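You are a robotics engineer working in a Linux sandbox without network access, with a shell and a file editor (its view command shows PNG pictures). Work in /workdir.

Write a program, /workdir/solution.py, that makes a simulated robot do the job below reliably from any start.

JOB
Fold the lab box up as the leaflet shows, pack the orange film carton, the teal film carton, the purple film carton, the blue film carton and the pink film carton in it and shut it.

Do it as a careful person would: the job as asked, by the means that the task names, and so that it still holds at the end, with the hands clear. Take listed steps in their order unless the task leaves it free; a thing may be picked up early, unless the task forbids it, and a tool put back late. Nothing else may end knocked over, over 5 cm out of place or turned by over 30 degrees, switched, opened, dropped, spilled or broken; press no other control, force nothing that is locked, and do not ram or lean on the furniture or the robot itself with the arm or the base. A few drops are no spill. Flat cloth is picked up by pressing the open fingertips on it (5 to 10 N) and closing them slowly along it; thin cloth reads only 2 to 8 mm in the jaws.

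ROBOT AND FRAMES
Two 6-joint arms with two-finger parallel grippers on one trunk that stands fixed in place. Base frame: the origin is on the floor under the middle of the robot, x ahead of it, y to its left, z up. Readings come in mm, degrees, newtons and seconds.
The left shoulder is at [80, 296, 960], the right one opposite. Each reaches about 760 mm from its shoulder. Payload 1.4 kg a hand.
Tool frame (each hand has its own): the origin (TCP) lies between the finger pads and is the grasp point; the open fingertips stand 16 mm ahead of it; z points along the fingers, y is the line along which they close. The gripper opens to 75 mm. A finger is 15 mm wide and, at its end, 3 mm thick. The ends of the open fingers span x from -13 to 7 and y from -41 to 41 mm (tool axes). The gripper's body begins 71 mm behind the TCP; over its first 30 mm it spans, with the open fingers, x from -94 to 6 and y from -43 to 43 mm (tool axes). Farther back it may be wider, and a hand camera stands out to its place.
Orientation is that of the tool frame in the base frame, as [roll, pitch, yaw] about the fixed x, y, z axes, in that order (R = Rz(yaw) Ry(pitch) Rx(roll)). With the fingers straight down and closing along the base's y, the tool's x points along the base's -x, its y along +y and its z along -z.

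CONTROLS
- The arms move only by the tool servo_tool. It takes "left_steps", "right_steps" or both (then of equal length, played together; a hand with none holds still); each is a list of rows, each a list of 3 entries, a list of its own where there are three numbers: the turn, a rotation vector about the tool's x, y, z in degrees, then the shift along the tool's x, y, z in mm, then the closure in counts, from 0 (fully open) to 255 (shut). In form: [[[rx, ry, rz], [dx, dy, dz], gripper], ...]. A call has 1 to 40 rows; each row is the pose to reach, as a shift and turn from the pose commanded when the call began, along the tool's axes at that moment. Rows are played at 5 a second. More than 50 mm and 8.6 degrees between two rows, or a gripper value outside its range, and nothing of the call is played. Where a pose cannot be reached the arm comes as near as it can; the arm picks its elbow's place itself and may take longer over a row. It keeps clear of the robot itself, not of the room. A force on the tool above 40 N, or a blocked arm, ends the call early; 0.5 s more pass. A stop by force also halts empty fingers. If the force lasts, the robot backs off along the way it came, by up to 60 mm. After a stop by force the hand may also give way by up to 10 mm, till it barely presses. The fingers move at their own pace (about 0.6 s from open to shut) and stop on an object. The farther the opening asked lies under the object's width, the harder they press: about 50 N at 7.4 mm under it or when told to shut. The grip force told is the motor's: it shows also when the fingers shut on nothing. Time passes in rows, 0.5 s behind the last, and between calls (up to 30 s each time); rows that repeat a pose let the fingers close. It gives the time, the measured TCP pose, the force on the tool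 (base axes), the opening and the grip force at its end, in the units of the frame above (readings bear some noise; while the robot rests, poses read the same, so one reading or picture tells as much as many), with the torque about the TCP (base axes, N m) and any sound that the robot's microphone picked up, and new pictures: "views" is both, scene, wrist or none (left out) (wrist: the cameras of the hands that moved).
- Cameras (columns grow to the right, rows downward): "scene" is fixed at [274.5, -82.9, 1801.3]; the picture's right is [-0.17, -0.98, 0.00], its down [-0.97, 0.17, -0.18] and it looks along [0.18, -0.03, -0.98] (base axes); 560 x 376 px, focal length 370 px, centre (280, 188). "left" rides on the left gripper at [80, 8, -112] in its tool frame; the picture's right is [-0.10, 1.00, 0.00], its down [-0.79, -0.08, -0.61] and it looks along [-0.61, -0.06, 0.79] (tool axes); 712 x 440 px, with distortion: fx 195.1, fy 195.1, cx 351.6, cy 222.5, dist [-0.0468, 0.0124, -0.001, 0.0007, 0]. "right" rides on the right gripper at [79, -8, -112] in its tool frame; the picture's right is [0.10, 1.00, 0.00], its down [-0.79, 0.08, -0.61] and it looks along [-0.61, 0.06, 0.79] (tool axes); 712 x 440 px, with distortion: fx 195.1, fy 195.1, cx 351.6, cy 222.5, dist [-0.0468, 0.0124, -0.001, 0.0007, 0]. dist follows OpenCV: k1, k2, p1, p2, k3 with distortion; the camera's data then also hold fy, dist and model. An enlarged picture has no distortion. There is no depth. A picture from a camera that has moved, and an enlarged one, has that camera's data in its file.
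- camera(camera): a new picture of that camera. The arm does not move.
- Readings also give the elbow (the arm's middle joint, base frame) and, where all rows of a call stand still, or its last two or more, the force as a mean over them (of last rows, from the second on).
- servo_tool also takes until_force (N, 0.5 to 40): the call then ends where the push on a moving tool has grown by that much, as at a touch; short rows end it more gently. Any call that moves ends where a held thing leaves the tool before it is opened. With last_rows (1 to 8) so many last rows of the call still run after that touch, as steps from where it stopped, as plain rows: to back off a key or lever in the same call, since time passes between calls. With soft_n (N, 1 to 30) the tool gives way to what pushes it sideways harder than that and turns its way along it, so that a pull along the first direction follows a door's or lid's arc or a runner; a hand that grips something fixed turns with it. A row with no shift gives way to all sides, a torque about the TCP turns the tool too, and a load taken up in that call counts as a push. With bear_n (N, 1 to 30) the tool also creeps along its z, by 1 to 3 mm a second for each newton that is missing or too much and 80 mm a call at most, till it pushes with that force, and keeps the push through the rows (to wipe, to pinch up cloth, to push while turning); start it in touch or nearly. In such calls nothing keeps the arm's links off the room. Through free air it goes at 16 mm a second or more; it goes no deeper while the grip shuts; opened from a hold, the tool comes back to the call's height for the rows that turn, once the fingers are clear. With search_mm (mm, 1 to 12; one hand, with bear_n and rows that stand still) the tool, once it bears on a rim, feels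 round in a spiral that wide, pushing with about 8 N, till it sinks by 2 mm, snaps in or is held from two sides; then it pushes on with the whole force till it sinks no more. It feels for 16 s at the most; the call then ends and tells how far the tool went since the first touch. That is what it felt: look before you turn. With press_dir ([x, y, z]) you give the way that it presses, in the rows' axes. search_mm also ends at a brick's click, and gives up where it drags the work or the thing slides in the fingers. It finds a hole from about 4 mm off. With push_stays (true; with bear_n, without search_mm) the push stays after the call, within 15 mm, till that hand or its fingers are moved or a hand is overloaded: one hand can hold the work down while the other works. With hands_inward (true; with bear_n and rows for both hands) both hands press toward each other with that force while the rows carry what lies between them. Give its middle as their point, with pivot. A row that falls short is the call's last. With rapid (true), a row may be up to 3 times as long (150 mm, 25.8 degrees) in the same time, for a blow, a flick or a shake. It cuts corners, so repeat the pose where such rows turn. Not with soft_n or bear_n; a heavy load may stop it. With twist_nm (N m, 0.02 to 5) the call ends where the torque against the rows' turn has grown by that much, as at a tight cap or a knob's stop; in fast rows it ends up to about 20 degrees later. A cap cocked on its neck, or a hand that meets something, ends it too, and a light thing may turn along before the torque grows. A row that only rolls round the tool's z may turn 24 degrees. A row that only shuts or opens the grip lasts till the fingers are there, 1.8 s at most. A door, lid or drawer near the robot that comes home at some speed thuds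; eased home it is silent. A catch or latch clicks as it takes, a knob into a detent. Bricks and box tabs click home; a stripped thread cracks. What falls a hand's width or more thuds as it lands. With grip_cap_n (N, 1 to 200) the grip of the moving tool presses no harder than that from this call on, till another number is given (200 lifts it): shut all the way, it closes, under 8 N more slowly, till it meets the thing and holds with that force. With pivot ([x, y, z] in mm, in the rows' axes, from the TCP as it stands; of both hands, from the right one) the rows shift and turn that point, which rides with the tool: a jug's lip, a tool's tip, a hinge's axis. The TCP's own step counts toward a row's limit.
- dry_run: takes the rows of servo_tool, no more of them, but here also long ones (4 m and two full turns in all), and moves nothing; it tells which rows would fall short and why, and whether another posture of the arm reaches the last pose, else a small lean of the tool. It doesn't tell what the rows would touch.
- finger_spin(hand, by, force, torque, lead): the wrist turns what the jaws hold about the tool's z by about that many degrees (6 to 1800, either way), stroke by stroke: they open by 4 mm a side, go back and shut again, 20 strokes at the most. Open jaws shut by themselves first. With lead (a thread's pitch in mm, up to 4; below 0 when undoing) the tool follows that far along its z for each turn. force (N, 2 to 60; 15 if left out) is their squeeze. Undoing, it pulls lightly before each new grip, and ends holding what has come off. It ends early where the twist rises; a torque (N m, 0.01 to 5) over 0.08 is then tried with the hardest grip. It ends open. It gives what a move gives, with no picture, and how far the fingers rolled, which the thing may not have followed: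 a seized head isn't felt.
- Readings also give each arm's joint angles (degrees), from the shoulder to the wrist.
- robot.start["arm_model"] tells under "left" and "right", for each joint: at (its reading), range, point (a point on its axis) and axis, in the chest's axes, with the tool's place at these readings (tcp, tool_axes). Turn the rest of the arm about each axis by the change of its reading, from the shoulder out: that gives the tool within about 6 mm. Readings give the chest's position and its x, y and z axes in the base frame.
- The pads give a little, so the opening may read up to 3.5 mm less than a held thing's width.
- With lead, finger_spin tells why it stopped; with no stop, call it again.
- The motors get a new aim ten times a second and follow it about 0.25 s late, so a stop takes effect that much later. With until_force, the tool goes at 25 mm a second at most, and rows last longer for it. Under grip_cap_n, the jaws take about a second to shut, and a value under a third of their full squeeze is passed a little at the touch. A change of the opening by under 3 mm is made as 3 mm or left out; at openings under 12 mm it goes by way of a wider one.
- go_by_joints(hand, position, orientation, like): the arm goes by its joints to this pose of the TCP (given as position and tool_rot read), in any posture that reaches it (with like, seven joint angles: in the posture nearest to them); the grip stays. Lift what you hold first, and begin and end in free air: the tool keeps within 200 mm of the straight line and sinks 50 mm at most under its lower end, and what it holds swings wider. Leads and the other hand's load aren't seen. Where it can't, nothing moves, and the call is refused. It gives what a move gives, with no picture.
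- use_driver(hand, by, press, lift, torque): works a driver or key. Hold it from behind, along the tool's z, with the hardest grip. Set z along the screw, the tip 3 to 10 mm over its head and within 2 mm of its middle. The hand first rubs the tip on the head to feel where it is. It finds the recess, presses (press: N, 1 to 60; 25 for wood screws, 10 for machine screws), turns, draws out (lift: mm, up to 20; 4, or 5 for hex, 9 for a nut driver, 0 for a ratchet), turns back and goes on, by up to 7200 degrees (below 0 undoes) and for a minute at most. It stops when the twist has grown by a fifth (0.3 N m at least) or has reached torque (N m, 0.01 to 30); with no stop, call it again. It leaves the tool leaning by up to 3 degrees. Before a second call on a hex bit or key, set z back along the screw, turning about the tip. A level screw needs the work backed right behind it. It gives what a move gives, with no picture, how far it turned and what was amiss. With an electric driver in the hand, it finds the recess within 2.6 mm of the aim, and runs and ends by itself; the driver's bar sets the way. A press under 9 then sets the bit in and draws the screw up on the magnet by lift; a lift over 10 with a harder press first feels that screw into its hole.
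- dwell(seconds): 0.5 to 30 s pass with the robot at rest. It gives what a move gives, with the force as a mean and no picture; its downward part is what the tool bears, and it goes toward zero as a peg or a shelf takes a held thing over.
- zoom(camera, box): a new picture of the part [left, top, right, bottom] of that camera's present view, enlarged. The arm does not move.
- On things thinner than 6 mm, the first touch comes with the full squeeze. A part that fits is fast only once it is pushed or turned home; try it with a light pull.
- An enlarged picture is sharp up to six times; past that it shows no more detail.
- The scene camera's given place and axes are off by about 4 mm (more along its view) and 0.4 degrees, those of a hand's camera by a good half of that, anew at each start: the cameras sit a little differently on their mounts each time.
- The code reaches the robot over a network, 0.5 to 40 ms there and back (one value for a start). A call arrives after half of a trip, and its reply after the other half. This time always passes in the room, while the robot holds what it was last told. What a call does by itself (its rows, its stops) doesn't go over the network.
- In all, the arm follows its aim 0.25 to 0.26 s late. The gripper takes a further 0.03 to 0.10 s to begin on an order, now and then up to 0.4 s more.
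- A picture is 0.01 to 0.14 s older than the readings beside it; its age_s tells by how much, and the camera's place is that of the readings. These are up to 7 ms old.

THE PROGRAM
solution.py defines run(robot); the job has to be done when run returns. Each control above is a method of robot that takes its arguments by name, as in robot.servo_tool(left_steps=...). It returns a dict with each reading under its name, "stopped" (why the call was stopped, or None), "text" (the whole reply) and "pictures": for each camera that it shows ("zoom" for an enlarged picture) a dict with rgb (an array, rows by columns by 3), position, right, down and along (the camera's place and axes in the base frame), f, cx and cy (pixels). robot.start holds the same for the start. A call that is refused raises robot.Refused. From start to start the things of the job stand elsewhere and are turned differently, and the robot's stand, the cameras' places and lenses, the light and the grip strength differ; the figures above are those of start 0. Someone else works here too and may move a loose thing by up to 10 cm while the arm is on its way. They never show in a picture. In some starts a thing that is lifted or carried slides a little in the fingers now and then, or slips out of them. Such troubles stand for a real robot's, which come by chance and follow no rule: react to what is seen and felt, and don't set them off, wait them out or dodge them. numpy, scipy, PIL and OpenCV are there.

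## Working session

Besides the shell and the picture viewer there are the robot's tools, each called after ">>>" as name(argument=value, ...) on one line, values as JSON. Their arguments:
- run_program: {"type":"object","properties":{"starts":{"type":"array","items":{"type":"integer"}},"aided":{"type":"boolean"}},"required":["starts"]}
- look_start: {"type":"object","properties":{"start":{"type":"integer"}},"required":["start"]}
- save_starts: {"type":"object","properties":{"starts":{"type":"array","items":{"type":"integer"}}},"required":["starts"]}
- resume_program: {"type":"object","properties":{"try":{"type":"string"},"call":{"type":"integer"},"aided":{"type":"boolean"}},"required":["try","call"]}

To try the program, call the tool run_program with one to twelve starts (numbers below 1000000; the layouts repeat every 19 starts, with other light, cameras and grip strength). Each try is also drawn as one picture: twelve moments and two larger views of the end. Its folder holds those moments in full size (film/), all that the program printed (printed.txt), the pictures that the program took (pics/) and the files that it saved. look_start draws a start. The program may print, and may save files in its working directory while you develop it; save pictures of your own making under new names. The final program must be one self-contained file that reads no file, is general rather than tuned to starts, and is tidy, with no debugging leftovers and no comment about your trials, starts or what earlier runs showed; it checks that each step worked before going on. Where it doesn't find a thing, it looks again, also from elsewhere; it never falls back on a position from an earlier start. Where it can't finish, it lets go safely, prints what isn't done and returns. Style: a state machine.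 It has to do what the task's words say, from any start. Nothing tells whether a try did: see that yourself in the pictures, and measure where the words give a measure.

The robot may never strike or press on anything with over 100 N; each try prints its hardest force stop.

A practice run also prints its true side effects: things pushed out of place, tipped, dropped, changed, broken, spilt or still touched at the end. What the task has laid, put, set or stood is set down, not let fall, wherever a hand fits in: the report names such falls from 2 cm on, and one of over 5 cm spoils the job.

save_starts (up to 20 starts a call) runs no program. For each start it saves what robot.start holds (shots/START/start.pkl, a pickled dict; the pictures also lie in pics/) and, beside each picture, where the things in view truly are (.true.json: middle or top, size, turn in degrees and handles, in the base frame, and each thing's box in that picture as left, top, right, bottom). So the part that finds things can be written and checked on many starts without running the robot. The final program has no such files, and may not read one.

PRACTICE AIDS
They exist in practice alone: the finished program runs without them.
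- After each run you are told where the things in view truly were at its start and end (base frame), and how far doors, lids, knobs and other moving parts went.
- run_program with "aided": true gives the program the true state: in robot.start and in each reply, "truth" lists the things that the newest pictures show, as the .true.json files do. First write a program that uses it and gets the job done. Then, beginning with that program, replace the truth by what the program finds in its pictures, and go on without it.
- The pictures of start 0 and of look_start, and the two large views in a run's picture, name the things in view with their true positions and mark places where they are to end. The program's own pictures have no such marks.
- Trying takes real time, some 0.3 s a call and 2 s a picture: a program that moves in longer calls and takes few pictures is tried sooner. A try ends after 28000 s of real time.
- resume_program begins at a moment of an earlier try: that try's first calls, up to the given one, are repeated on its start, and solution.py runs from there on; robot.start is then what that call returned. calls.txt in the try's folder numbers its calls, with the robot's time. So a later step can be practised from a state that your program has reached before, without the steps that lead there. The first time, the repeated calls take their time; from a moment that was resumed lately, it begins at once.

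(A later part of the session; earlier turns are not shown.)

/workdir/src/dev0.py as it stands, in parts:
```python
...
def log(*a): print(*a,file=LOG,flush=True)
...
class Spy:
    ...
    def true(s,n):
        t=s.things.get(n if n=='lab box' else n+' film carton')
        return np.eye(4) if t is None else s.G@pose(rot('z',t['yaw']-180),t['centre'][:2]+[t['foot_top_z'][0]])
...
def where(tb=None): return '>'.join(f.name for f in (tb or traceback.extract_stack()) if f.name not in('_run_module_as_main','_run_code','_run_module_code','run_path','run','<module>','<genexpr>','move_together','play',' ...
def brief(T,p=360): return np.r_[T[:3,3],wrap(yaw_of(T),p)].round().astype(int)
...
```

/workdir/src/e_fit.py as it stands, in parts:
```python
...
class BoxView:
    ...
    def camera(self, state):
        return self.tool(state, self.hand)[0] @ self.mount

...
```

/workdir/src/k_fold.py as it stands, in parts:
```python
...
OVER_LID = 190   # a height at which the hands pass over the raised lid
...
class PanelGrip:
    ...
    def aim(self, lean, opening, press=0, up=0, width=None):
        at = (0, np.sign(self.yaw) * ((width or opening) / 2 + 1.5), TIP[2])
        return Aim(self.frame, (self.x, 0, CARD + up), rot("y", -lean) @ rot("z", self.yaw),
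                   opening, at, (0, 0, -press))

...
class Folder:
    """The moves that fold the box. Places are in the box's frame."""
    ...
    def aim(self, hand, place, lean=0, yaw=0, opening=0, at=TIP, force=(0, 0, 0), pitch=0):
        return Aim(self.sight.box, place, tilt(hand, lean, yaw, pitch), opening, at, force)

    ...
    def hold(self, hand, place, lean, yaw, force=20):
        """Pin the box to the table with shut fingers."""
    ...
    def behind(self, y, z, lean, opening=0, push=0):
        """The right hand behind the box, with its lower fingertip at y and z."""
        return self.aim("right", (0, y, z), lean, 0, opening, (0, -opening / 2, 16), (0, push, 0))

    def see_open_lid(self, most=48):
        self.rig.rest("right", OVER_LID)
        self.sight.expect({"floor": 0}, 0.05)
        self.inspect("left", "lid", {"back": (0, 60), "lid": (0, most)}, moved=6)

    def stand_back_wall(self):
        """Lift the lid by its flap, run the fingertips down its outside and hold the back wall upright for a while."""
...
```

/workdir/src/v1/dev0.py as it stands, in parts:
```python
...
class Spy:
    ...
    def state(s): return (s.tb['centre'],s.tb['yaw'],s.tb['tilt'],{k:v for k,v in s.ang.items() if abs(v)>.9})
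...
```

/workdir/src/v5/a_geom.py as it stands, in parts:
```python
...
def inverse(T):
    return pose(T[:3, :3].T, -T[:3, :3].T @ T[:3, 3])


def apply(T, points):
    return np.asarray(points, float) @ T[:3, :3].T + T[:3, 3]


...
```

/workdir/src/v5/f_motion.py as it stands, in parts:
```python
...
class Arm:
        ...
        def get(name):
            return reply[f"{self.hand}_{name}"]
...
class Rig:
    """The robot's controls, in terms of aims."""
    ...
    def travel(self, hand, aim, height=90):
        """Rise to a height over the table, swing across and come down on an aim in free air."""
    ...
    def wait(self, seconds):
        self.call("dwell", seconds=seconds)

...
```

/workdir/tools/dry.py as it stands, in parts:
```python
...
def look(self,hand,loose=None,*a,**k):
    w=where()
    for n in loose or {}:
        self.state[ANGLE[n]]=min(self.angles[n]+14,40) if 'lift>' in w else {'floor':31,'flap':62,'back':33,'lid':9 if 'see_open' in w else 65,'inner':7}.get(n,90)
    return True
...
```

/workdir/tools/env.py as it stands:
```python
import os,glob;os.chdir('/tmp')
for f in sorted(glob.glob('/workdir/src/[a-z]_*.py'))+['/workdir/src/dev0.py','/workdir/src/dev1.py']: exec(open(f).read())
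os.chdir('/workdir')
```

```bash
cd /workdir && cat tools/ov.py tools/pm.py tools/ed.py; ls runs/147_start277 | head -20; ls runs/147_start277/film
```

```text
exec(open('/workdir/tools/env.py').read())
def crop(v,st,lab,W=520,H=400):
    im=overlay(v,st,2);u=v.locate(st,v.visible(st)[0])[1]*2;a,b=np.int32(np.maximum(u.min(0)-25,0)),np.int32(u.max(0)+25);im=im[a[1]:b[1],a[0]:b[0]]
    k=min(W/im.shape[1],H/im.shape[0]);im=cv2.resize(im,None,fx=k,fy=k,interpolation=cv2.INTER_AREA)[:H,:W];o=np.zeros((H,W,3),np.uint8);o[:im.shape[0],:im.shape[1]]=im;cv2.putText(o,lab,(3,14),0,.5,(255,255,0));return o
def sheet(ims,c=3):
    c=min(c,len(ims))
    while len(ims)%c: ims.append(ims[0]*0)
    cv2.imwrite('view/m.png',np.vstack([np.hstack(ims[i:i+c]) for i in range(0,len(ims),c)])[...,::-1])
if __name__=='__main__':
  k=float(sys.argv[1]);ims=[]
  for a in sys.argv[2:]:
    r,n=a.split(':')
    for i in n.split(','):
        v,d=load_look('runs/%s_start%s/look_%s.pkl'%(*r.split('_'),i.rstrip('r')));st=pickle.load(open('view/replay_%s.pkl'%r,'rb'))[int(i[:-1])] if i[-1]=='r' else d['state'];ims.append(crop(v,st,r+':'+i,int(520*k),int(400*k)))
  sheet(ims,3 if k<=1 else 2)
import sys,cv2,glob,numpy as np
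# pm.py run a b [cols] : montage of program pictures a..b (python slice)
fs=sorted(glob.glob('/workdir/runs/%s/pics/*.png'%sys.argv[1].replace('_','_start')),key=lambda f:int(f.split('/')[-1].split('_')[0]))[int(sys.argv[2]):int(sys.argv[3]) or None]
c=int(sys.argv[4]) if len(sys.argv)>4 else 3;ims=[]
for f in fs:
    im=cv2.imread(f).astype(float);im=np.uint8(np.clip(255*(im/np.percentile(im,98))**.7,0,255))[40:400,130:580].copy();cv2.putText(im,f.split('/')[-1][:-4],(5,20),0,.6,(0,255,255),2);ims.append(im)
while len(ims)%c: ims.append(ims[0]*0)
cv2.imwrite('/workdir/view/m.png',np.vstack([np.hstack(ims[i:i+c]) for i in range(0,len(ims),c)]))
def sub(f,a,b):
    s=open('/workdir/src/'+f).read();assert a in s,(f,a);open('/workdir/src/'+f,'w').write(s.replace(a,b))
def cut(f,a,z,b):
    s=open('/workdir/src/'+f).read();i=s.index(a);j=s.index(z,i+1) if z else len(s);open('/workdir/src/'+f,'w').write(s[:i]+b+s[j:])
calls.txt
cam_114.pkl
cam_138.pkl
cam_160.pkl
cam_180.pkl
cam_200.pkl
cam_69.pkl
cam_781.pkl
cam_805.pkl
cam_828.pkl
cam_853.pkl
cam_877.pkl
cam_93.pkl
film
film.png
hand_100.pkl
hand_103.pkl
hand_122.pkl
hand_125.pkl
hand_146.pkl
00_0s.png
01_52s.png
02_130s.png
03_204s.png
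04_322s.png
05_496s.png
06_760s.png
07_943s.png
08_1168s.png
09_1437s.png
10_1877s.png
11_2167s.png
```

```bash
cd /workdir && ls runs/147_start277/look_6[89]* runs/147_start277/look_7[0-3]*; grep -n -B12 -A8 'raise_back_wall 687' runs/147_start277/log.txt | cut -c1-150; sed -n 685,708p runs/147_start277/calls.txt | cut -c1-200; grep -A8 'square_back' runs/147_start277/log.txt
```

```text
runs/147_start277/look_687.pkl
runs/147_start277/look_690.pkl
runs/147_start277/look_705.pkl
runs/147_start277/look_708.pkl
runs/147_start277/look_714.pkl
runs/147_start277/look_722.pkl
runs/147_start277/look_730.pkl
runs/147_start277/look_736.pkl
runs/147_start277/look_739.pkl
59- ear NBE 142
60-  look 527 r  1.00 118 [-1  4  1] NS 91/89 NBE 91/91
61-# lift_edges 527 t=1156
62-  look 559 r  1.00 154  FW 11/13
63-  look 573 r  1.00 155  FW 27/27
64-  look 587 r  1.00 141  FW 39/37
65-  look 618 r  0.97 233  NW 12/13
66-  look 632 r  0.97 227  NW 27/27
67-  look 646 r  0.98 225  NW 39/37
68-  look 659 r  0.96 197  flap 14/13
69-  look 673 r  0.96 191  flap 28/27
70-  look 687 r  0.96 191  flap 36/36
71:# raise_back_wall 687 t=1537
72-  look 705 l  0.77 147  back 28/? lid 26/?
73-# fold_flap_and_near_wing 705 t=1592
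74-  look 708 l  0.77 151  back 29/? lid 25/?
75-  look 714 r  0.74 125 [-1  7  0] floor 43/? back -0/4 lid -0/19
76- lay flap 119
77-  look 722 r  0.75 136 [0 7 0] back -0/4 lid -0/19 flap 62/62
78- lay NW 149
79-  look 730 r  0.87 159 [-2  6  0] back -0/4 lid -0/19 NW 93/93
685 1536.7 s servo_tool
686 1537.5 s go_by_joints
687 1537.5 s camera
688 1541.1 s servo_tool
689 1541.8 s go_by_joints
690 1541.8 s camera
691 1543.5 s servo_tool
692 1545.7 s servo_tool
693 1548.8 s servo_tool
694 1549.6 s go_by_joints
695 1558.2 s servo_tool
696 1565.3 s servo_tool
697 1575.9 s dwell
698 1579.5 s servo_tool
699 1583.4 s servo_tool
700 1587.1 s servo_tool
701 1587.8 s go_by_joints
702 1589.4 s servo_tool
703 1591.5 s servo_tool
704 1592.3 s go_by_joints
705 1592.3 s camera
706 1602.6 s servo_tool
707 1603.3 s go_by_joints
708 1603.3 s camera
# square_back_ears 502 t=1084
  look 511 r  1.00 118 [-1  4  0] FBE 81/81 NBE 83/83
 ear FBE 133
  look 519 r  1.00 118 [0 4 0] FS 90/? FBE 91/91
 ear NBE 142
  look 527 r  1.00 118 [-1  4  1] NS 91/89 NBE 91/91
# lift_edges 527 t=1156
  look 559 r  1.00 154  FW 11/13
  look 573 r  1.00 155  FW 27/27
```

```bash
cd /workdir && cat > src/x2.py <<'E'
def tell(tag=''):
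    seen=set()
    for c in('scene','left','right'): S.camera(camera=c);seen|=set(S.seen)
    B=inverse(S.true('lab box'));m=JOB.rig.arms['right']
    log('  T',S.n,tag,[round(S.ang[n]) if n in seen else None for n in('back','lid','flap','far back ear','near back ear')],apply(B@m.aim.pose,m.aim.at).round().astype(int),apply(B@m.pose,m.aim.at).round().astype(int),m.force.round().astype(int),brief(S.true('lab box'))[[0,1,3]],S.things['lab box']['tilt'])
def split(fn):
    mv=Rig.move
    def move(self,hand,*aims,**k):
        w=where()
        if hand=='right' and w.endswith(fn):
            for a in aims: mv(self,hand,a,**k);tell()
        else: mv(self,hand,*aims,**k)
    Rig.move=move
def go(tag):
    split('stand_back_wall')
    JOB.folder.stand_back_wall();JOB.folder.see_open_lid();tell()
E
./mk 'FROM="147_start277@687";FATAL=False' x2
```

```text
(no output)
```

>>> resume_program(try="147_start277", call=687, aided=true)

```text
start 277: the program ran to its end; ended at 1604 s after 71 calls; force stops 0; side effects: none; picture: runs/148_start277/film.png
truly, at the start (base frame, mm): lab box middle [339.0, 134.0, 741.0], turned 163.0 degrees; orange film carton middle [676.0, 296.0, 754.0], turned -43.0 degrees; lab box inside top [338.0, 133.0, 743.0], turned 163.0 degrees; teal film carton middle [559.0, 257.0, 754.0], turned -35.0 degrees; purple film carton middle [563.0, 91.0, 754.0], turned 139.0 degrees; blue film carton middle [486.0, -100.0, 758.0], turned -145.0 degrees; pink film carton middle [454.0, -192.0, 758.0], turned 140.0 degrees; lab box front wall middle [368.0, 231.0, 741.0], turned to -0.0 degrees (shut 90.0, open 0.0); lab box wall top middle [376.0, 257.0, 741.0], turned to -0.0 degrees (shut 90.0, open 0.0); lab box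 right front ear middle [268.0, 263.0, 741.0], turned to -0.0 degrees (shut 90.0, open 0.0); lab box inner wall middle [384.0, 282.0, 741.0], turned to 0.0 degrees (shut 90.0, open 0.0); lab box right side middle [238.0, 165.0, 741.0], turned to -0.0 degrees (shut 90.0, open 0.0); lab box left front ear middle [470.0, 201.0, 741.0], turned to -0.0 degrees (shut 90.0, open 0.0); lab box left side middle [440.0, 103.0, 741.0], turned to -0.0 degrees (shut 90.0, open 0.0); lab box back wall middle [309.0, 38.0, 741.0], turned to -0.0 degrees (shut 90.0, open 0.0); lab box right back ear middle [208.0, 69.0, 741.0], turned to 0.0 degrees (shut 90.0, open 0.0)
truly, at the end (base frame, mm): lab box middle [363.0, 105.0, 741.0], turned 179.0 degrees; orange film carton middle [454.0, 355.0, 754.0], turned -75.0 degrees; lab box inside top [363.0, 103.0, 743.0], turned 179.0 degrees; teal film carton middle [516.0, 286.0, 754.0], turned -75.0 degrees; purple film carton middle [401.0, 439.0, 754.0], turned 136.0 degrees; blue film carton middle [548.0, -163.0, 758.0], turned 88.0 degrees; pink film carton middle [341.0, 402.0, 758.0], turned 106.0 degrees; lab box wall top middle [365.0, 178.0, 790.0], turned to 85.8 degrees (shut 90.0, open 0.0); lab box inner wall middle [365.0, 174.0, 766.0], turned to 93.3 degrees (shut 90.0, open 0.0); lab box front wall middle [365.0, 182.0, 766.0], turned to 89.4 degrees (shut 90.0, open 0.0); lab box right front ear middle [312.0, 179.0, 766.0], turned to 89.6 degrees (shut 90.0, open 0.0); lab box right side middle [282.0, 106.0, 766.0], turned to 89.2 degrees (shut 90.0, open 0.0); lab box left side middle [445.0, 103.0, 766.0], turned to 89.2 degrees (shut 90.0, open 0.0); lab box right back ear middle [307.0, 33.0, 766.0], turned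 to 90.3 degrees (shut 90.0, open 0.0); lab box left back ear middle [417.0, 31.0, 766.0], turned to 91.0 degrees (shut 90.0, open 0.0); lab box back wall middle [361.0, 9.0, 756.0], turned to 37.9 degrees (shut 90.0, open 0.0)
truly, parts that move: lab box front wall turns from 90 (shut) to 0 (open) degrees: -0 at the start, -0.1 to 90.6 on the way, 89.4 at the end; lab box wall top turns from 90 (shut) to 0 (open) degrees: -0 at the start, -0 to 91.1 on the way, 85.8 at the end; lab box right front ear turns from 90 (shut) to 0 (open) degrees: -0 at the start, -27 to 148.4 on the way, 89.6 at the end; lab box inner wall turns from 90 (shut) to 0 (open) degrees: 0 at the start, 0 to 124.4 on the way, 93.3 at the end; lab box right side turns from 90 (shut) to 0 (open) degrees: -0 at the start, -0 to 145.8 on the way, 89.2 at the end; lab box left front ear turns from 90 (shut) to 0 (open) degrees: -0 at the start, -26.3 to 144.6 on the way, 89.6 at the end; lab box left side turns from 90 (shut) to 0 (open) degrees: -0 at the start, -0 to 145.5 on the way, 89.2 at the end; lab box back wall turns from 90 (shut) to 0 (open) degrees: -0 at the start, -0.1 to 76.9 on the way, 37.9 at the end
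```

```bash
cd /workdir; cat runs/148*/log.txt | cut -c1-170
```

```text
  T 699  [0, None, 36, 91, None] [  -1 -313   10] [  -2 -314   10] [ 1 -1  2] [363  98   0] 0
  T 703  [None, 0, 42, 91, None] [  -1 -283   10] [  -4 -287    8] [ 3 -3 -1] [363  98   0] 0
  T 707  [None, 8, 43, 91, None] [  -1 -267   68] [  -1 -273   63] [ 0  1 -2] [363  98   0] 0
  T 711  [None, 17, 43, 91, None] [  -1 -233  118] [  -1 -238  114] [ 1 -3 -3] [363  98   0] 0
  T 715  [None, 49, 38, 91, None] [   0 -183  136] [  -2 -187  138] [ 3 -3  2] [363  98   0] 0
  T 719  [None, 61, 38, 91, None] [   0 -141  100] [  -2 -143  100] [ 0 -1  2] [363  98   0] 0
  T 723  [25, 67, None, 91, 90] [   0 -111   52] [   0 -118   49] [-3 -5  2] [363  98   0] 0
  T 727  [35, 34, None, 91, 90] [   0 -100   28] [  -3 -112   28] [ -3 -12   7] [363 101   0] 0
  T 731  [54, 32, None, 91, 90] [  3 -93  30] [   2 -106   35] [ -5 -14   8] [362 108  -1] 0
  T 736  [50, 31, None, 91, 90] [   3 -111   28] [   9 -106   36] [ 3  4 -2] [362 108  -1] 0
  T 740  [38, 31, None, 91, 90] [   4 -171   25] [   4 -174   22] [ 3  1 -3] [362 108  -1] 0
  T 744  [38, 31, None, 91, 90] [   5 -286   45] [   9 -289   45] [-3  2  1] [362 108  -1] 0
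  T 748  [38, 31, None, 91, 90] [   6 -336  100] [   8 -337   98] [ 0  1 -3] [362 108  -1] 0
  look 754 l  1.00 154  back 39/38 lid 31/31
  T 757  [38, 31, None, 91, 90] [ -36 -406  190] [ -35 -405  191] [ 4 -1  2] [363 105  -1] 0
END 758 t=1599 front 89 rim 86 NFE 90 inner 93 NS 89 FFE 90 FS 89 back 38 NBE 90 flap 38 FW 37 FBE 91 lid 31 NW 37
```

```bash
cd /workdir && cat >> src/x2.py <<'E'
def arc(r,a): return (-76.5-r*np.cos(np.radians(a)),r*np.sin(np.radians(a)))
def stand_back_wall(self):
    way=[(-312,10,39),(-282,10,39),(-266,68,50),(*arc(187,34),55)]+[(*arc(170,a),55) for a in (45,60,75,90,100,110)]
    self.hold("left", (0, 68, 49), 45, 0, 18)
    self.rig.travel("right", self.behind(-320, 60, 39), OVER_LID)
    self.rig.move("right", *[self.behind(*point) for point in way], pace=6)
    self.rig.wait(10);tell('waited')
    self.rig.move("right", *[self.behind(*arc(170,a),55) for a in (95,80,60,40)], pace=10)
    self.rig.move("right", self.behind(-160,25,55),self.behind(-125,20,55),*[self.behind(*arc(42,a),55,0,p) for a,p in ((35,0),(55,1),(70,2),(84,3))], pace=6)
    self.rig.wait(10);tell('waited')
    self.rig.move("right", self.behind(-100, 28, 55), self.behind(-160, 25, 55), pace=6)
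    self.rig.move("right", self.behind(-275, 45, 55), self.behind(-325, 100, 55), pace=12)
Folder.stand_back_wall=stand_back_wall
E
./mk 'FROM="147_start277@687";FATAL=False' x2; cat tools/replay.py | head -30; cat tools/env.py
```

```text
# replay.py 'code' run... : re-run the filter on recorded looks
import os;os.environ['OMP_NUM_THREADS']=os.environ['OPENBLAS_NUM_THREADS']='1'
exec(open('/workdir/tools/env.py').read())
import types,multiprocessing
cv2.setNumThreads(1);NS=types.SimpleNamespace;SHOW=5
LOCK={'front': 90, 'rim': 88, 'inner': 91, 'far side': 89.5, 'near side': 89.5,'far front ear': 90, 'near front ear': 90}
exec(sys.argv[1])
def one(r):
    fs=sorted(glob.glob('runs/%s/look_*.pkl'%r.replace('_','_start')),key=lambda f:int(f.split('_')[-1][:-4]));s=None;E=[];A=[];bad=[];out={};t0=time.time();G=[];stale=[]
    for f in fs:
        n=int(f.split('_')[-1][:-4]);d=pickle.load(open(f,'rb'));p=loadpic(d['p'])
        rig=NS(arms={h:NS(joints=q,opening=o,mount=d['mount']) for h,(q,o) in d['postures'].items()},picture=lambda h:p)
        if s is None: s=Sight(rig);prev=last=d['prior'];s.state,s.covariance=(s.state,s.covariance) if 'survey' in d['where'] else (d['prior'].copy(),d['cov'].copy())
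        if 'square_back' in d['where']: s.locked=LOCK
        s.rig=rig;s.postures=dict(d['old'])
        if 'survey' not in d['where'] and hasattr(s,'settle_errors') and not hasattr(s,'_x'): s.settle_errors();s._x=1
        if not np.allclose(prev[PLACE],d['prior'][PLACE]) and not np.allclose(last[PLACE],d['prior'][PLACE]): s.state[PLACE]=d['prior'][PLACE]
        for k,i in ANGLE.items():
            if prev[i]!=d['prior'][i] and d['prior'][i]==round(d['prior'][i]): s.expect({k:d['prior'][i]},d['cov'][i,i]**.5)
        a,k=d['args'];a=list(a);loose=(a[0] if a else 0) or {}
        if loose: a[0]={m:(min(lo,max(d['ang'][m]-12,-45 if 'ear' in m else -3)),max(hi,d['ang'][m]+3)) if m in d['seen'] else (lo,hi) for m,(lo,hi) in loose.items()}
        if 'check_box' in d['where']: k=dict(k,pushed=(-5,0,5,10))
        ok=s.look(d['hand'],*a,**k);prev=d['state'];last=d['prior'];v,st=s.last;out[n]=st.copy();G.append(v.agreement(st)[0])
        t=d['things']['lab box'];D=inverse(on_table(*t['centre'][:2],t['yaw']-180))@on_table(*st[PLACE]);e=np.r_[D[:2,3],yaw_of(D)]
        if 'survey' in d['where']: continue
        E.append(e)
        if not ok: bad.append((99,'%d:NO'%n))
        if abs(e).max()>4.5: bad.append((abs(e).max()*1.3,'%d:%s'%(n,e.round().astype(int))))
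        for m in d['seen']:
            x=st[ANGLE[m]]-d['ang'][m]
import os,glob;os.chdir('/tmp')
for f in sorted(glob.glob('/workdir/src/[a-z]_*.py'))+['/workdir/src/dev0.py','/workdir/src/dev1.py']: exec(open(f).read())
os.chdir('/workdir')
```

>>> resume_program(try="147_start277", call=687, aided=true)

```text
start 277: the program ran to its end; ended at 1633 s after 122 calls; force stops 0; side effects: none; picture: runs/149_start277/film.png
truly, at the start (base frame, mm): lab box middle [339.0, 134.0, 741.0], turned 163.0 degrees; orange film carton middle [676.0, 296.0, 754.0], turned -43.0 degrees; lab box inside top [338.0, 133.0, 743.0], turned 163.0 degrees; teal film carton middle [559.0, 257.0, 754.0], turned -35.0 degrees; purple film carton middle [563.0, 91.0, 754.0], turned 139.0 degrees; blue film carton middle [486.0, -100.0, 758.0], turned -145.0 degrees; pink film carton middle [454.0, -192.0, 758.0], turned 140.0 degrees; lab box front wall middle [368.0, 231.0, 741.0], turned to -0.0 degrees (shut 90.0, open 0.0); lab box wall top middle [376.0, 257.0, 741.0], turned to -0.0 degrees (shut 90.0, open 0.0); lab box right front ear middle [268.0, 263.0, 741.0], turned to -0.0 degrees (shut 90.0, open 0.0); lab box inner wall middle [384.0, 282.0, 741.0], turned to 0.0 degrees (shut 90.0, open 0.0); lab box right side middle [238.0, 165.0, 741.0], turned to -0.0 degrees (shut 90.0, open 0.0); lab box left front ear middle [470.0, 201.0, 741.0], turned to -0.0 degrees (shut 90.0, open 0.0); lab box left side middle [440.0, 103.0, 741.0], turned to -0.0 degrees (shut 90.0, open 0.0); lab box back wall middle [309.0, 38.0, 741.0], turned to -0.0 degrees (shut 90.0, open 0.0); lab box right back ear middle [208.0, 69.0, 741.0], turned to 0.0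 degrees (shut 90.0, open 0.0)
truly, at the end (base frame, mm): lab box middle [363.0, 100.0, 742.0], turned -180.0 degrees; orange film carton middle [454.0, 355.0, 754.0], turned -75.0 degrees; lab box inside top [363.0, 98.0, 743.0], turned -180.0 degrees; teal film carton middle [516.0, 286.0, 754.0], turned -75.0 degrees; purple film carton middle [401.0, 439.0, 754.0], turned 136.0 degrees; blue film carton middle [548.0, -163.0, 758.0], turned 88.0 degrees; pink film carton middle [341.0, 402.0, 758.0], turned 106.0 degrees; lab box wall top middle [363.0, 173.0, 790.0], turned to 85.9 degrees (shut 90.0, open 0.0); lab box inner wall middle [363.0, 169.0, 766.0], turned to 93.3 degrees (shut 90.0, open 0.0); lab box front wall middle [363.0, 177.0, 766.0], turned to 89.4 degrees (shut 90.0, open 0.0); lab box right front ear middle [310.0, 173.0, 766.0], turned to 89.6 degrees (shut 90.0, open 0.0); lab box left front ear middle [416.0, 173.0, 766.0], turned to 89.6 degrees (shut 90.0, open 0.0); lab box right side middle [281.0, 99.0, 766.0], turned to 89.2 degrees (shut 90.0, open 0.0); lab box left side middle [445.0, 100.0, 766.0], turned to 89.2 degrees (shut 90.0, open 0.0); lab box right back ear middle [309.0, 26.0, 766.0], turned to 90.3 degrees (shut 90.0, open 0.0); lab box left back ear middle [418.0, 27.0, 766.0], turned to 91.0 degrees (shut 90.0, open 0.0)
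truly, parts that move: lab box front wall turns from 90 (shut) to 0 (open) degrees: -0 at the start, -0 to 90.1 on the way, 89.4 at the end; lab box wall top turns from 90 (shut) to 0 (open) degrees: -0 at the start, -0 to 85.9 on the way, 85.9 at the end; lab box right front ear turns from 90 (shut) to 0 (open) degrees: -0 at the start, -0 to 89.7 on the way, 89.6 at the end; lab box inner wall turns from 90 (shut) to 0 (open) degrees: 0 at the start, 0 to 93.3 on the way, 93.3 at the end; lab box right side turns from 90 (shut) to 0 (open) degrees: -0 at the start, -0 to 89.2 on the way, 89.2 at the end; lab box left front ear turns from 90 (shut) to 0 (open) degrees: -0 at the start, -0 to 89.7 on the way, 89.6 at the end; lab box left side turns from 90 (shut) to 0 (open) degrees: -0 at the start, -0 to 89.2 on the way, 89.2 at the end; lab box back wall turns from 90 (shut) to 0 (open) degrees: -0 at the start, -0.1 to 0.3 on the way, -0 at the end
```

```bash
cd /workdir; cat runs/149*/log.txt | cut -c1-170
```

```text
  T 699  [None, 0, 36, None, None] [  -2 -313   10] [  -4 -314   10] [-1 -1  2] [363  98   0] 0
  T 703  [None, 0, 43, None, None] [  -2 -283   10] [  -4 -287    9] [ 4 -4 -1] [363  98   0] 0
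  T 707  [None, 7, 44, None, None] [  -2 -267   68] [  -3 -272   64] [-1  0 -2] [363  98   0] 1
  T 711  [None, 20, 41, None, None] [  -2 -233  105] [  -2 -239   99] [ 5 -3 -1] [363  98   0] 0
  T 715  [None, 52, 38, None, None] [  -1 -198  120] [  -1 -203  121] [ 4 -4  0] [363  98   0] 0
  T 719  [None, 62, 38, None, None] [  -1 -163  147] [  -1 -164  146] [ 0 -2 -3] [363  98   0] 0
  T 723  [None, 75, 38, None, None] [  -1 -122  164] [  -2 -124  161] [ 0 -2 -2] [363  98   0] 0
  T 727  [None, 87, 38, None, None] [ -1 -78 170] [ -3 -80 170] [-5 -3  1] [363  98   0] 0
  T 731  [None, 96, 38, None, None] [  0 -48 167] [ -2 -50 169] [-5 -3  0] [363  98   0] 0
  T 735  [0, None, None, 91, 90] [  0 -20 160] [ -4 -20 160] [-5 -4  1] [363  98   0] 0
  T 739 waited [0, None, None, 91, 90] [  0 -20 160] [ -3 -20 161] [-5 -3  0] [363  98   0] 0
  T 743  [None, 44, 38, 91, None] [ -1 -63 169] [  3 -64 168] [ 3  2 -2] [363  98   0] 0
  T 747  [None, 44, 38, None, None] [  -1 -107  167] [   3 -109  165] [ 5  2 -2] [363  98   0] 0
  T 751  [None, 44, 38, None, None] [  -1 -163  147] [   1 -165  147] [0 1 1] [363  98   0] 0
  T 755  [None, 35, 37, None, None] [  -2 -208  109] [   0 -210  109] [0 1 1] [363  98   0] 0
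  T 759  [0, 5, 113, None, None] [  -1 -161   25] [  -3 -165   26] [-4 -3  4] [363  98   0] 0
  T 763  [0, 14, None, 91, 90] [  -1 -127   20] [  -2 -125   22] [-3 -1  3] [363  99   0] 0
  T 767  [0, 15, None, 91, 90] [  -1 -113   24] [  -2 -113   25] [-1 -1 -2] [363  99   0] 0
  T 771  [0, 15, None, 91, 90] [  -1 -103   34] [  -4 -101   36] [ 0 -1 -2] [363  99   0] 0
  T 775  [0, 15, None, 91, 90] [ -1 -93  39] [ -3 -88  41] [ 0  0 -4] [363  99   0] 0
  T 779  [0, 15, None, 91, 90] [ -1 -83  42] [ -2 -75  47] [-2 -2  0] [363  99   0] 0
  T 783 waited [0, 15, None, 91, 90] [ -1 -83  42] [ -2 -75  47] [-2 -2  1] [363  99   0] 0
  T 787  [0, 15, None, 91, 90] [  -1 -102   28] [   3 -102   30] [0 1 3] [363  99   0] 0
  T 791  [0, 11, 55, None, None] [  -1 -163   25] [  -2 -163   23] [ 2  1 -3] [363 100   0] 0
  T 795  [None, 5, 50, None, None] [  -2 -278   45] [   4 -280   46] [-2  1  1] [363 100   0] 0
  T 799  [None, None, 52, 91, 90] [  -2 -328  100] [  -2 -328   99] [ 0  0 -3] [363 100   0] 0
  look 805 l  1.00 149  back -1/-0 lid 16/?
  T 808  [0, None, None, 91, 90] [ -43 -400  190] [ -43 -399  190] [4 0 0] [363 100   0] 0
END 809 t=1628 front 89 rim 86 NFE 90 inner 93 NS 89 FFE 90 FS 89 NBE 90 flap 52 FW 35 FBE 91 lid 5 NW 37
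```

```bash
cd /workdir && ls runs/149_start277/pics | grep png | head -40 | tr '\n' ' '; cat > tools/pm2.py <<'E'
import sys,cv2,glob,numpy as np
# pm2.py run cam a b [cols] : montage of that camera's pictures a..b
fs=sorted(glob.glob('/workdir/runs/%s/pics/*%s.png'%(sys.argv[1].replace('_','_start'),sys.argv[2])),key=lambda f:int(f.split('/')[-1].split('_')[0]))[int(sys.argv[3]):int(sys.argv[4]) or None]
c=int(sys.argv[5]) if len(sys.argv)>5 else 3;ims=[]
for f in fs:
    im=cv2.imread(f).astype(float);im=np.uint8(np.clip(255*(im/np.percentile(im,98))**.7,0,255))
    im=im[40:400,130:580].copy() if sys.argv[2]!='scene' else cv2.resize(im[130:280,170:358],None,fx=2.4,fy=2.4,interpolation=cv2.INTER_CUBIC)
    cv2.putText(im,f.split('/')[-1][:-4],(5,20),0,.6,(0,255,255),2);ims.append(im)
while len(ims)%c: ims.append(ims[0]*0)
cv2.imwrite('/workdir/view/m.png',np.vstack([np.hstack(ims[i:i+c]) for i in range(0,len(ims),c)]))
E
python3 tools/pm2.py 149_277 right 1 10
```

```text
752_right.png 756_left.png 762_scene.png 763_left.png 764_right.png 766_scene.png 767_left.png 768_right.png 770_scene.png 771_left.png 772_right.png 774_scene.png 775_left.png 776_right.png 778_scene.png 779_left.png 780_right.png 782_scene.png 783_left.png 784_right.png 786_scene.png 787_left.png 788_right.png 790_scene.png 791_left.png 792_right.png 794_scene.png 795_left.png 796_right.png 798_scene.png 799_left.png 800_right.png 802_scene.png 803_left.png 804_right.png 806_scene.png 807_left.png 808_right.png 810_scene.png 811_left.png 
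```

View /workdir/view/m.png

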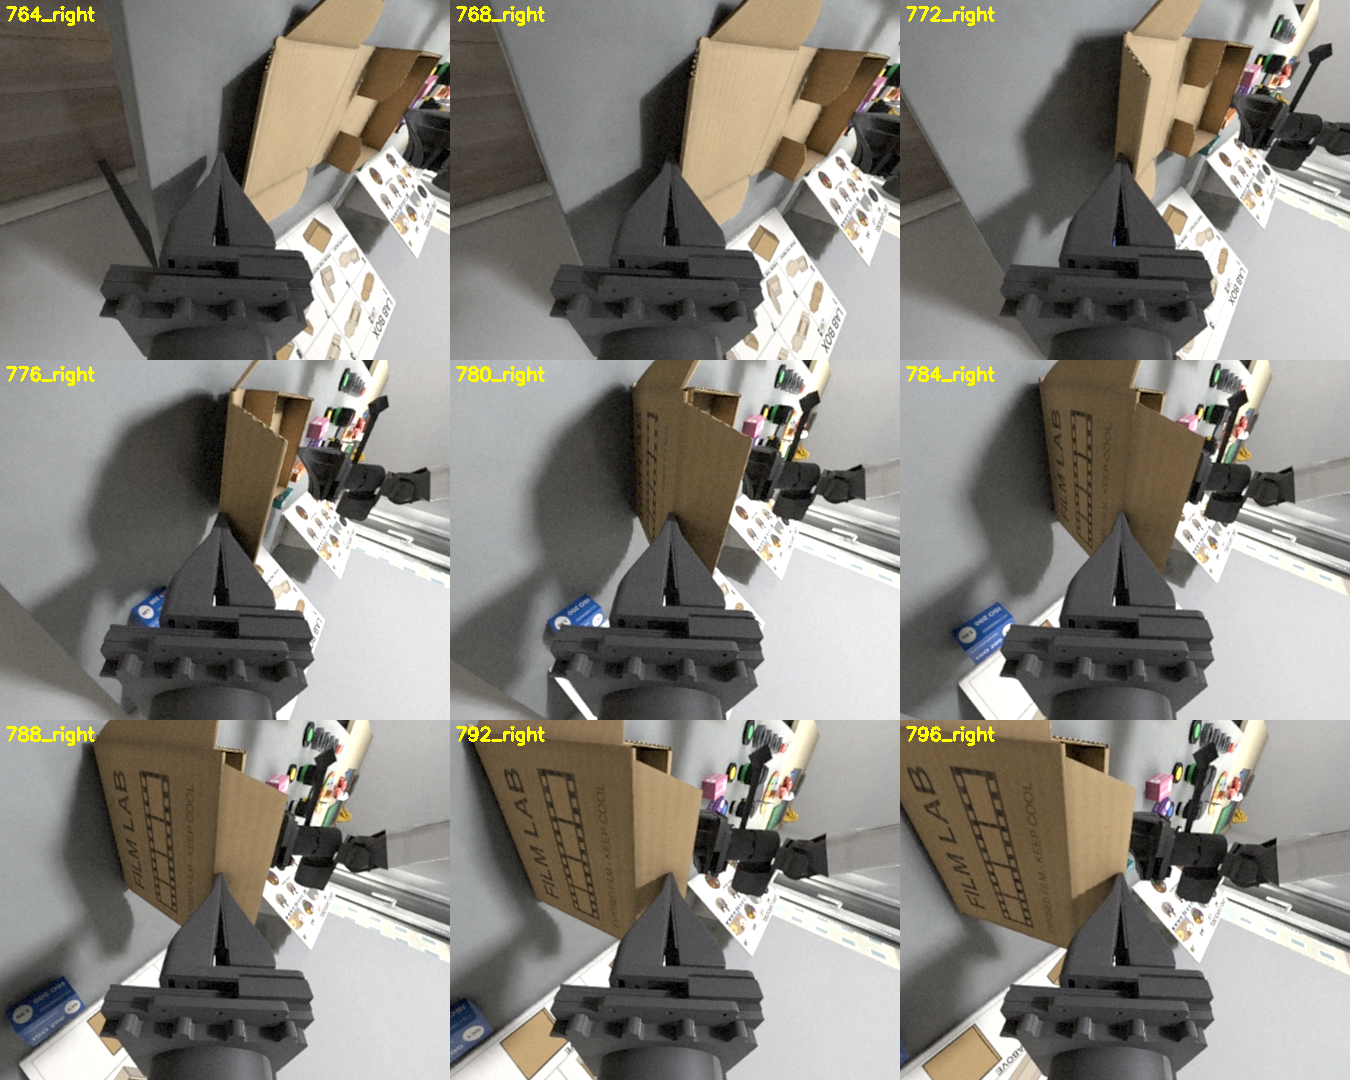

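```bash
cd /workdir && python3 tools/pm2.py 149_277 left 2 11; cp view/m.png view/m1.png; python3 tools/pm2.py 149_277 scene 1 10; cat runs/149_start277/pics/776_right.json | head -40 | tr -d ' \n'; ls runs/149_start277/pics | grep 776
```

```text
{"position":[283.3,-252.1,907.9],"right":[-0.1257,0.5808,0.8042],"down":[0.781,-0.4419,0.4413],"along":[0.6117,0.6836,-0.3981],"f":195.1,"cx":351.6,"cy":222.5,"fy":195.1,"dist":[-0.0468,0.0124,-0.001,0.0007,0],"model":"radial","age_s":0.046}776_right.json
776_right.png
```

View /workdir/view/m1.png

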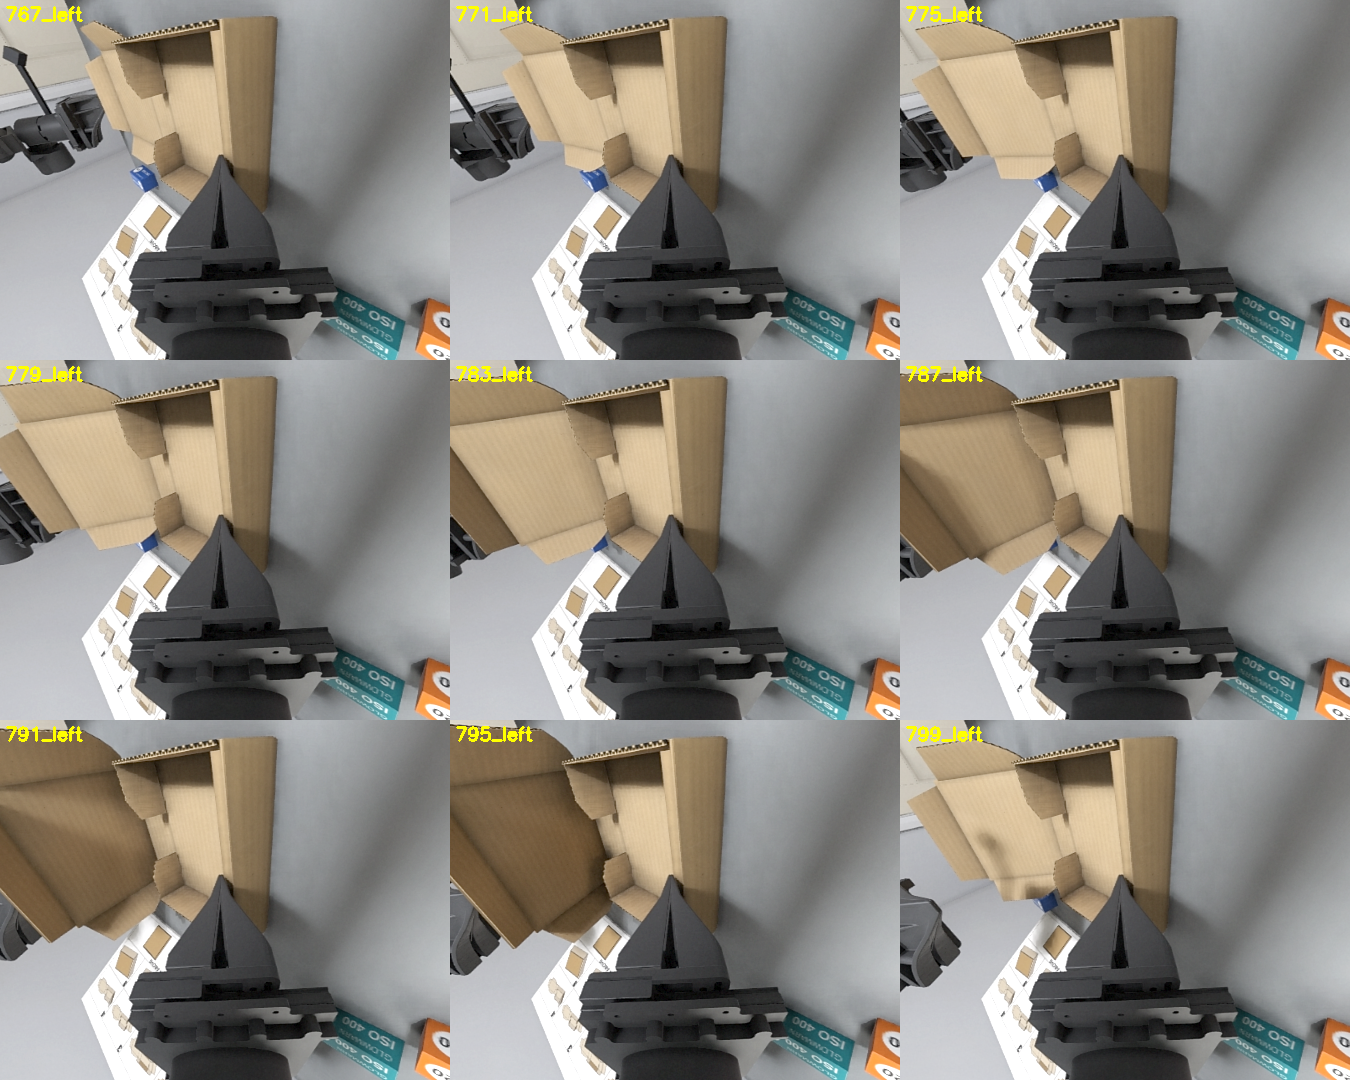

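```bash
cd /workdir && cat >> src/x2.py <<'E'
_tell=tell
def tell(tag=''):
    _tell(tag);s=JOB.sight;st,c=s.state.copy(),s.covariance.copy();e=JOB.rig.arms['left'].error
    s.look('left',{'back':(0,60),'lid':(0,110)});s.state,s.covariance=st,c;JOB.rig.arms['left'].error=e
    log('     ',[(n[8:],np.round(apply(inverse(S.true('lab box')),S.things[n]['centre'])).tolist(),S.things[n].get('now'),S.things[n].get('tilt')) for n in('lab box back wall','lab box lid','lab box lid flap')])
def stand_back_wall(self):
    way=[(-312,10,39),(-282,10,39),(-266,68,50),(*arc(187,34),55)]+[(*arc(170,a),55) for a in (45,60,75)]
    self.hold("left", (0, 68, 49), 45, 0, 18)
    self.rig.travel("right", self.behind(-320, 60, 39), OVER_LID)
    self.rig.move("right", *[self.behind(*point) for point in way], pace=6)
    raise Halt
Folder.stand_back_wall=stand_back_wall
E
./mk 'FROM="147_start277@687";FATAL=False' x2
```

```text
(no output)
```

>>> resume_program(try="147_start277", call=687, aided=true)

```text
start 277: the program ran to its end; ended at 1625 s after 44 calls; force stops 0; side effects: lab box flap is still touched; lab box roll is still touched; picture: runs/150_start277/film.png
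truly, at the start (base frame, mm): lab box middle [339.0, 134.0, 741.0], turned 163.0 degrees; orange film carton middle [676.0, 296.0, 754.0], turned -43.0 degrees; lab box inside top [338.0, 133.0, 743.0], turned 163.0 degrees; teal film carton middle [559.0, 257.0, 754.0], turned -35.0 degrees; purple film carton middle [563.0, 91.0, 754.0], turned 139.0 degrees; blue film carton middle [486.0, -100.0, 758.0], turned -145.0 degrees; pink film carton middle [454.0, -192.0, 758.0], turned 140.0 degrees; lab box front wall middle [368.0, 231.0, 741.0], turned to -0.0 degrees (shut 90.0, open 0.0); lab box wall top middle [376.0, 257.0, 741.0], turned to -0.0 degrees (shut 90.0, open 0.0); lab box right front ear middle [268.0, 263.0, 741.0], turned to -0.0 degrees (shut 90.0, open 0.0); lab box inner wall middle [384.0, 282.0, 741.0], turned to 0.0 degrees (shut 90.0, open 0.0); lab box right side middle [238.0, 165.0, 741.0], turned to -0.0 degrees (shut 90.0, open 0.0); lab box left front ear middle [470.0, 201.0, 741.0], turned to -0.0 degrees (shut 90.0, open 0.0); lab box left side middle [440.0, 103.0, 741.0], turned to -0.0 degrees (shut 90.0, open 0.0); lab box back wall middle [309.0, 38.0, 741.0], turned to -0.0 degrees (shut 90.0, open 0.0); lab box right back ear middle [208.0, 69.0, 741.0], turned to 0.0 degrees (shut 90.0, open 0.0)
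truly, at the end (base frame, mm): lab box middle [363.0, 99.0, 742.0], turned -180.0 degrees; orange film carton middle [454.0, 355.0, 754.0], turned -75.0 degrees; lab box inside top [363.0, 97.0, 743.0], turned -180.0 degrees; teal film carton middle [516.0, 286.0, 754.0], turned -75.0 degrees; blue film carton middle [548.0, -163.0, 758.0], turned 88.0 degrees; pink film carton middle [341.0, 402.0, 758.0], turned 106.0 degrees; lab box wall top middle [363.0, 172.0, 790.0], turned to 85.9 degrees (shut 90.0, open 0.0); lab box lid flap middle [363.0, -18.0, 913.0], turned to 38.3 degrees (shut 90.0, open 0.0); lab box front wall middle [363.0, 175.0, 766.0], turned to 89.7 degrees (shut 90.0, open 0.0); lab box inner wall middle [363.0, 168.0, 766.0], turned to 93.3 degrees (shut 90.0, open 0.0); lab box right front ear middle [310.0, 172.0, 766.0], turned to 89.6 degrees (shut 90.0, open 0.0); lab box lid middle [363.0, -27.0, 826.0], turned to 72.6 degrees (shut 90.0, open 0.0); lab box left side middle [445.0, 99.0, 766.0], turned to 89.2 degrees (shut 90.0, open 0.0); lab box right side middle [281.0, 98.0, 766.0], turned to 89.2 degrees (shut 90.0, open 0.0); lab box right lid wing middle [272.0, -16.0, 829.0], turned to 37.2 degrees (shut 90.0, open 0.0); lab box left lid wing middle [455.0, -16.0, 829.0], turned to 36.7 degrees (shut 90.0, open 0.0)
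truly, parts that move: lab box front wall turns from 90 (shut) to 0 (open) degrees: -0 at the start, -0 to 90 on the way, 89.7 at the end; lab box wall top turns from 90 (shut) to 0 (open) degrees: -0 at the start, -0 to 85.9 on the way, 85.9 at the end; lab box right front ear turns from 90 (shut) to 0 (open) degrees: -0 at the start, -0 to 89.6 on the way, 89.6 at the end; lab box inner wall turns from 90 (shut) to 0 (open) degrees: 0 at the start, 0 to 93.3 on the way, 93.3 at the end; lab box right side turns from 90 (shut) to 0 (open) degrees: -0 at the start, -0 to 89.2 on the way, 89.2 at the end; lab box left front ear turns from 90 (shut) to 0 (open) degrees: -0 at the start, -0 to 89.6 on the way, 89.6 at the end; lab box left side turns from 90 (shut) to 0 (open) degrees: -0 at the start, -0 to 89.2 on the way, 89.2 at the end; lab box back wall turns from 90 (shut) to 0 (open) degrees: -0 at the start, -0 to -0 on the way, -0 at the end
```

```bash
cd /workdir; cat runs/150*/log.txt | cut -c1-190
```

```text
  T 699  [None, 0, 36, None, None] [  -2 -313   10] [  -4 -314   10] [-1 -1  2] [363  98   0] 0
  look 700 l  1.00 181  back -4/? lid 3/0
      [('back wall', [0.0, -101.0, 1.0], -0.0, None), ('lid', [0.0, -197.0, 2.0], 0.0, None), ('lid flap', [-0.0, -284.0, 13.0], 35.7, None)]
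  T 704  [None, 0, 43, None, None] [  -2 -283   10] [  -4 -286    9] [ 3 -3 -1] [363  98   0] 0
  look 705 l  0.98 176  back -8/? lid 8/0 flap 36/43
      [('back wall', [0.0, -101.0, 1.0], -0.0, None), ('lid', [0.0, -197.0, 1.0], 0.0, None), ('lid flap', [-0.0, -282.0, 15.0], 42.8, None)]
  T 709  [None, 7, 44, None, None] [  -2 -267   68] [  -2 -272   63] [-1 -1 -2] [363  98   0] 1
  look 710 l  0.99 179  back 4/? lid 12/7 flap 36/44
      [('back wall', [0.0, -101.0, 1.0], -0.0, None), ('lid', [0.0, -193.0, 30.0], 7.2, None), ('lid flap', [1.0, -272.0, 66.0], 44.4, None)]
  T 714  [None, 19, 40, None, None] [  -2 -233  105] [  -2 -239   99] [ 4 -3  0] [363  98   0] 0
  look 715 l  0.99 212 [0 4 0] back 9/? lid 27/19
      [('back wall', [0.0, -101.0, 1.0], -0.0, None), ('lid', [1.0, -181.0, 57.0], 19.3, None), ('lid flap', [1.0, -244.0, 117.0], 40.3, None)]
  T 719  [None, 49, 38, None, None] [  -1 -198  120] [  -2 -203  122] [ 4 -4  1] [363  98   0] 0
  look 720 l  1.00 230 [-1  4  0] back -0/? lid 56/49
      [('back wall', [0.0, -101.0, 1.0], -0.0, None), ('lid', [0.0, -164.0, 66.0], 49.4, None), ('lid flap', [1.0, -203.0, 144.0], 38.3, None)]
  T 724  [None, 60, 38, None, None] [  -1 -164  147] [  -2 -165  147] [ 0 -2 -2] [363  99   0] 0
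  look 725 l  0.97 232  back 7/? lid 65/60
      [('back wall', [0.0, -102.0, 1.0], -0.0, None), ('lid', [1.0, -145.0, 81.0], 59.7, None), ('lid flap', [1.0, -159.0, 167.0], 38.3, None)]
  T 729  [None, 73, 38, None, None] [  -1 -123  164] [  -2 -125  161] [ 1 -2 -2] [363  99   0] 0
  look 730 l  1.00 224  back 10/? lid 78/73
      [('back wall', [0.0, -102.0, 1.0], -0.0, None), ('lid', [0.0, -126.0, 86.0], 72.6, None), ('lid flap', [0.0, -117.0, 173.0], 38.3, None)]
END 731 t=1616 front 90 rim 86 NFE 90 inner 93 NS 89 FFE 90 FS 89 NBE 90 flap 38 FW 37 FBE 91 lid 73 NW 37
```

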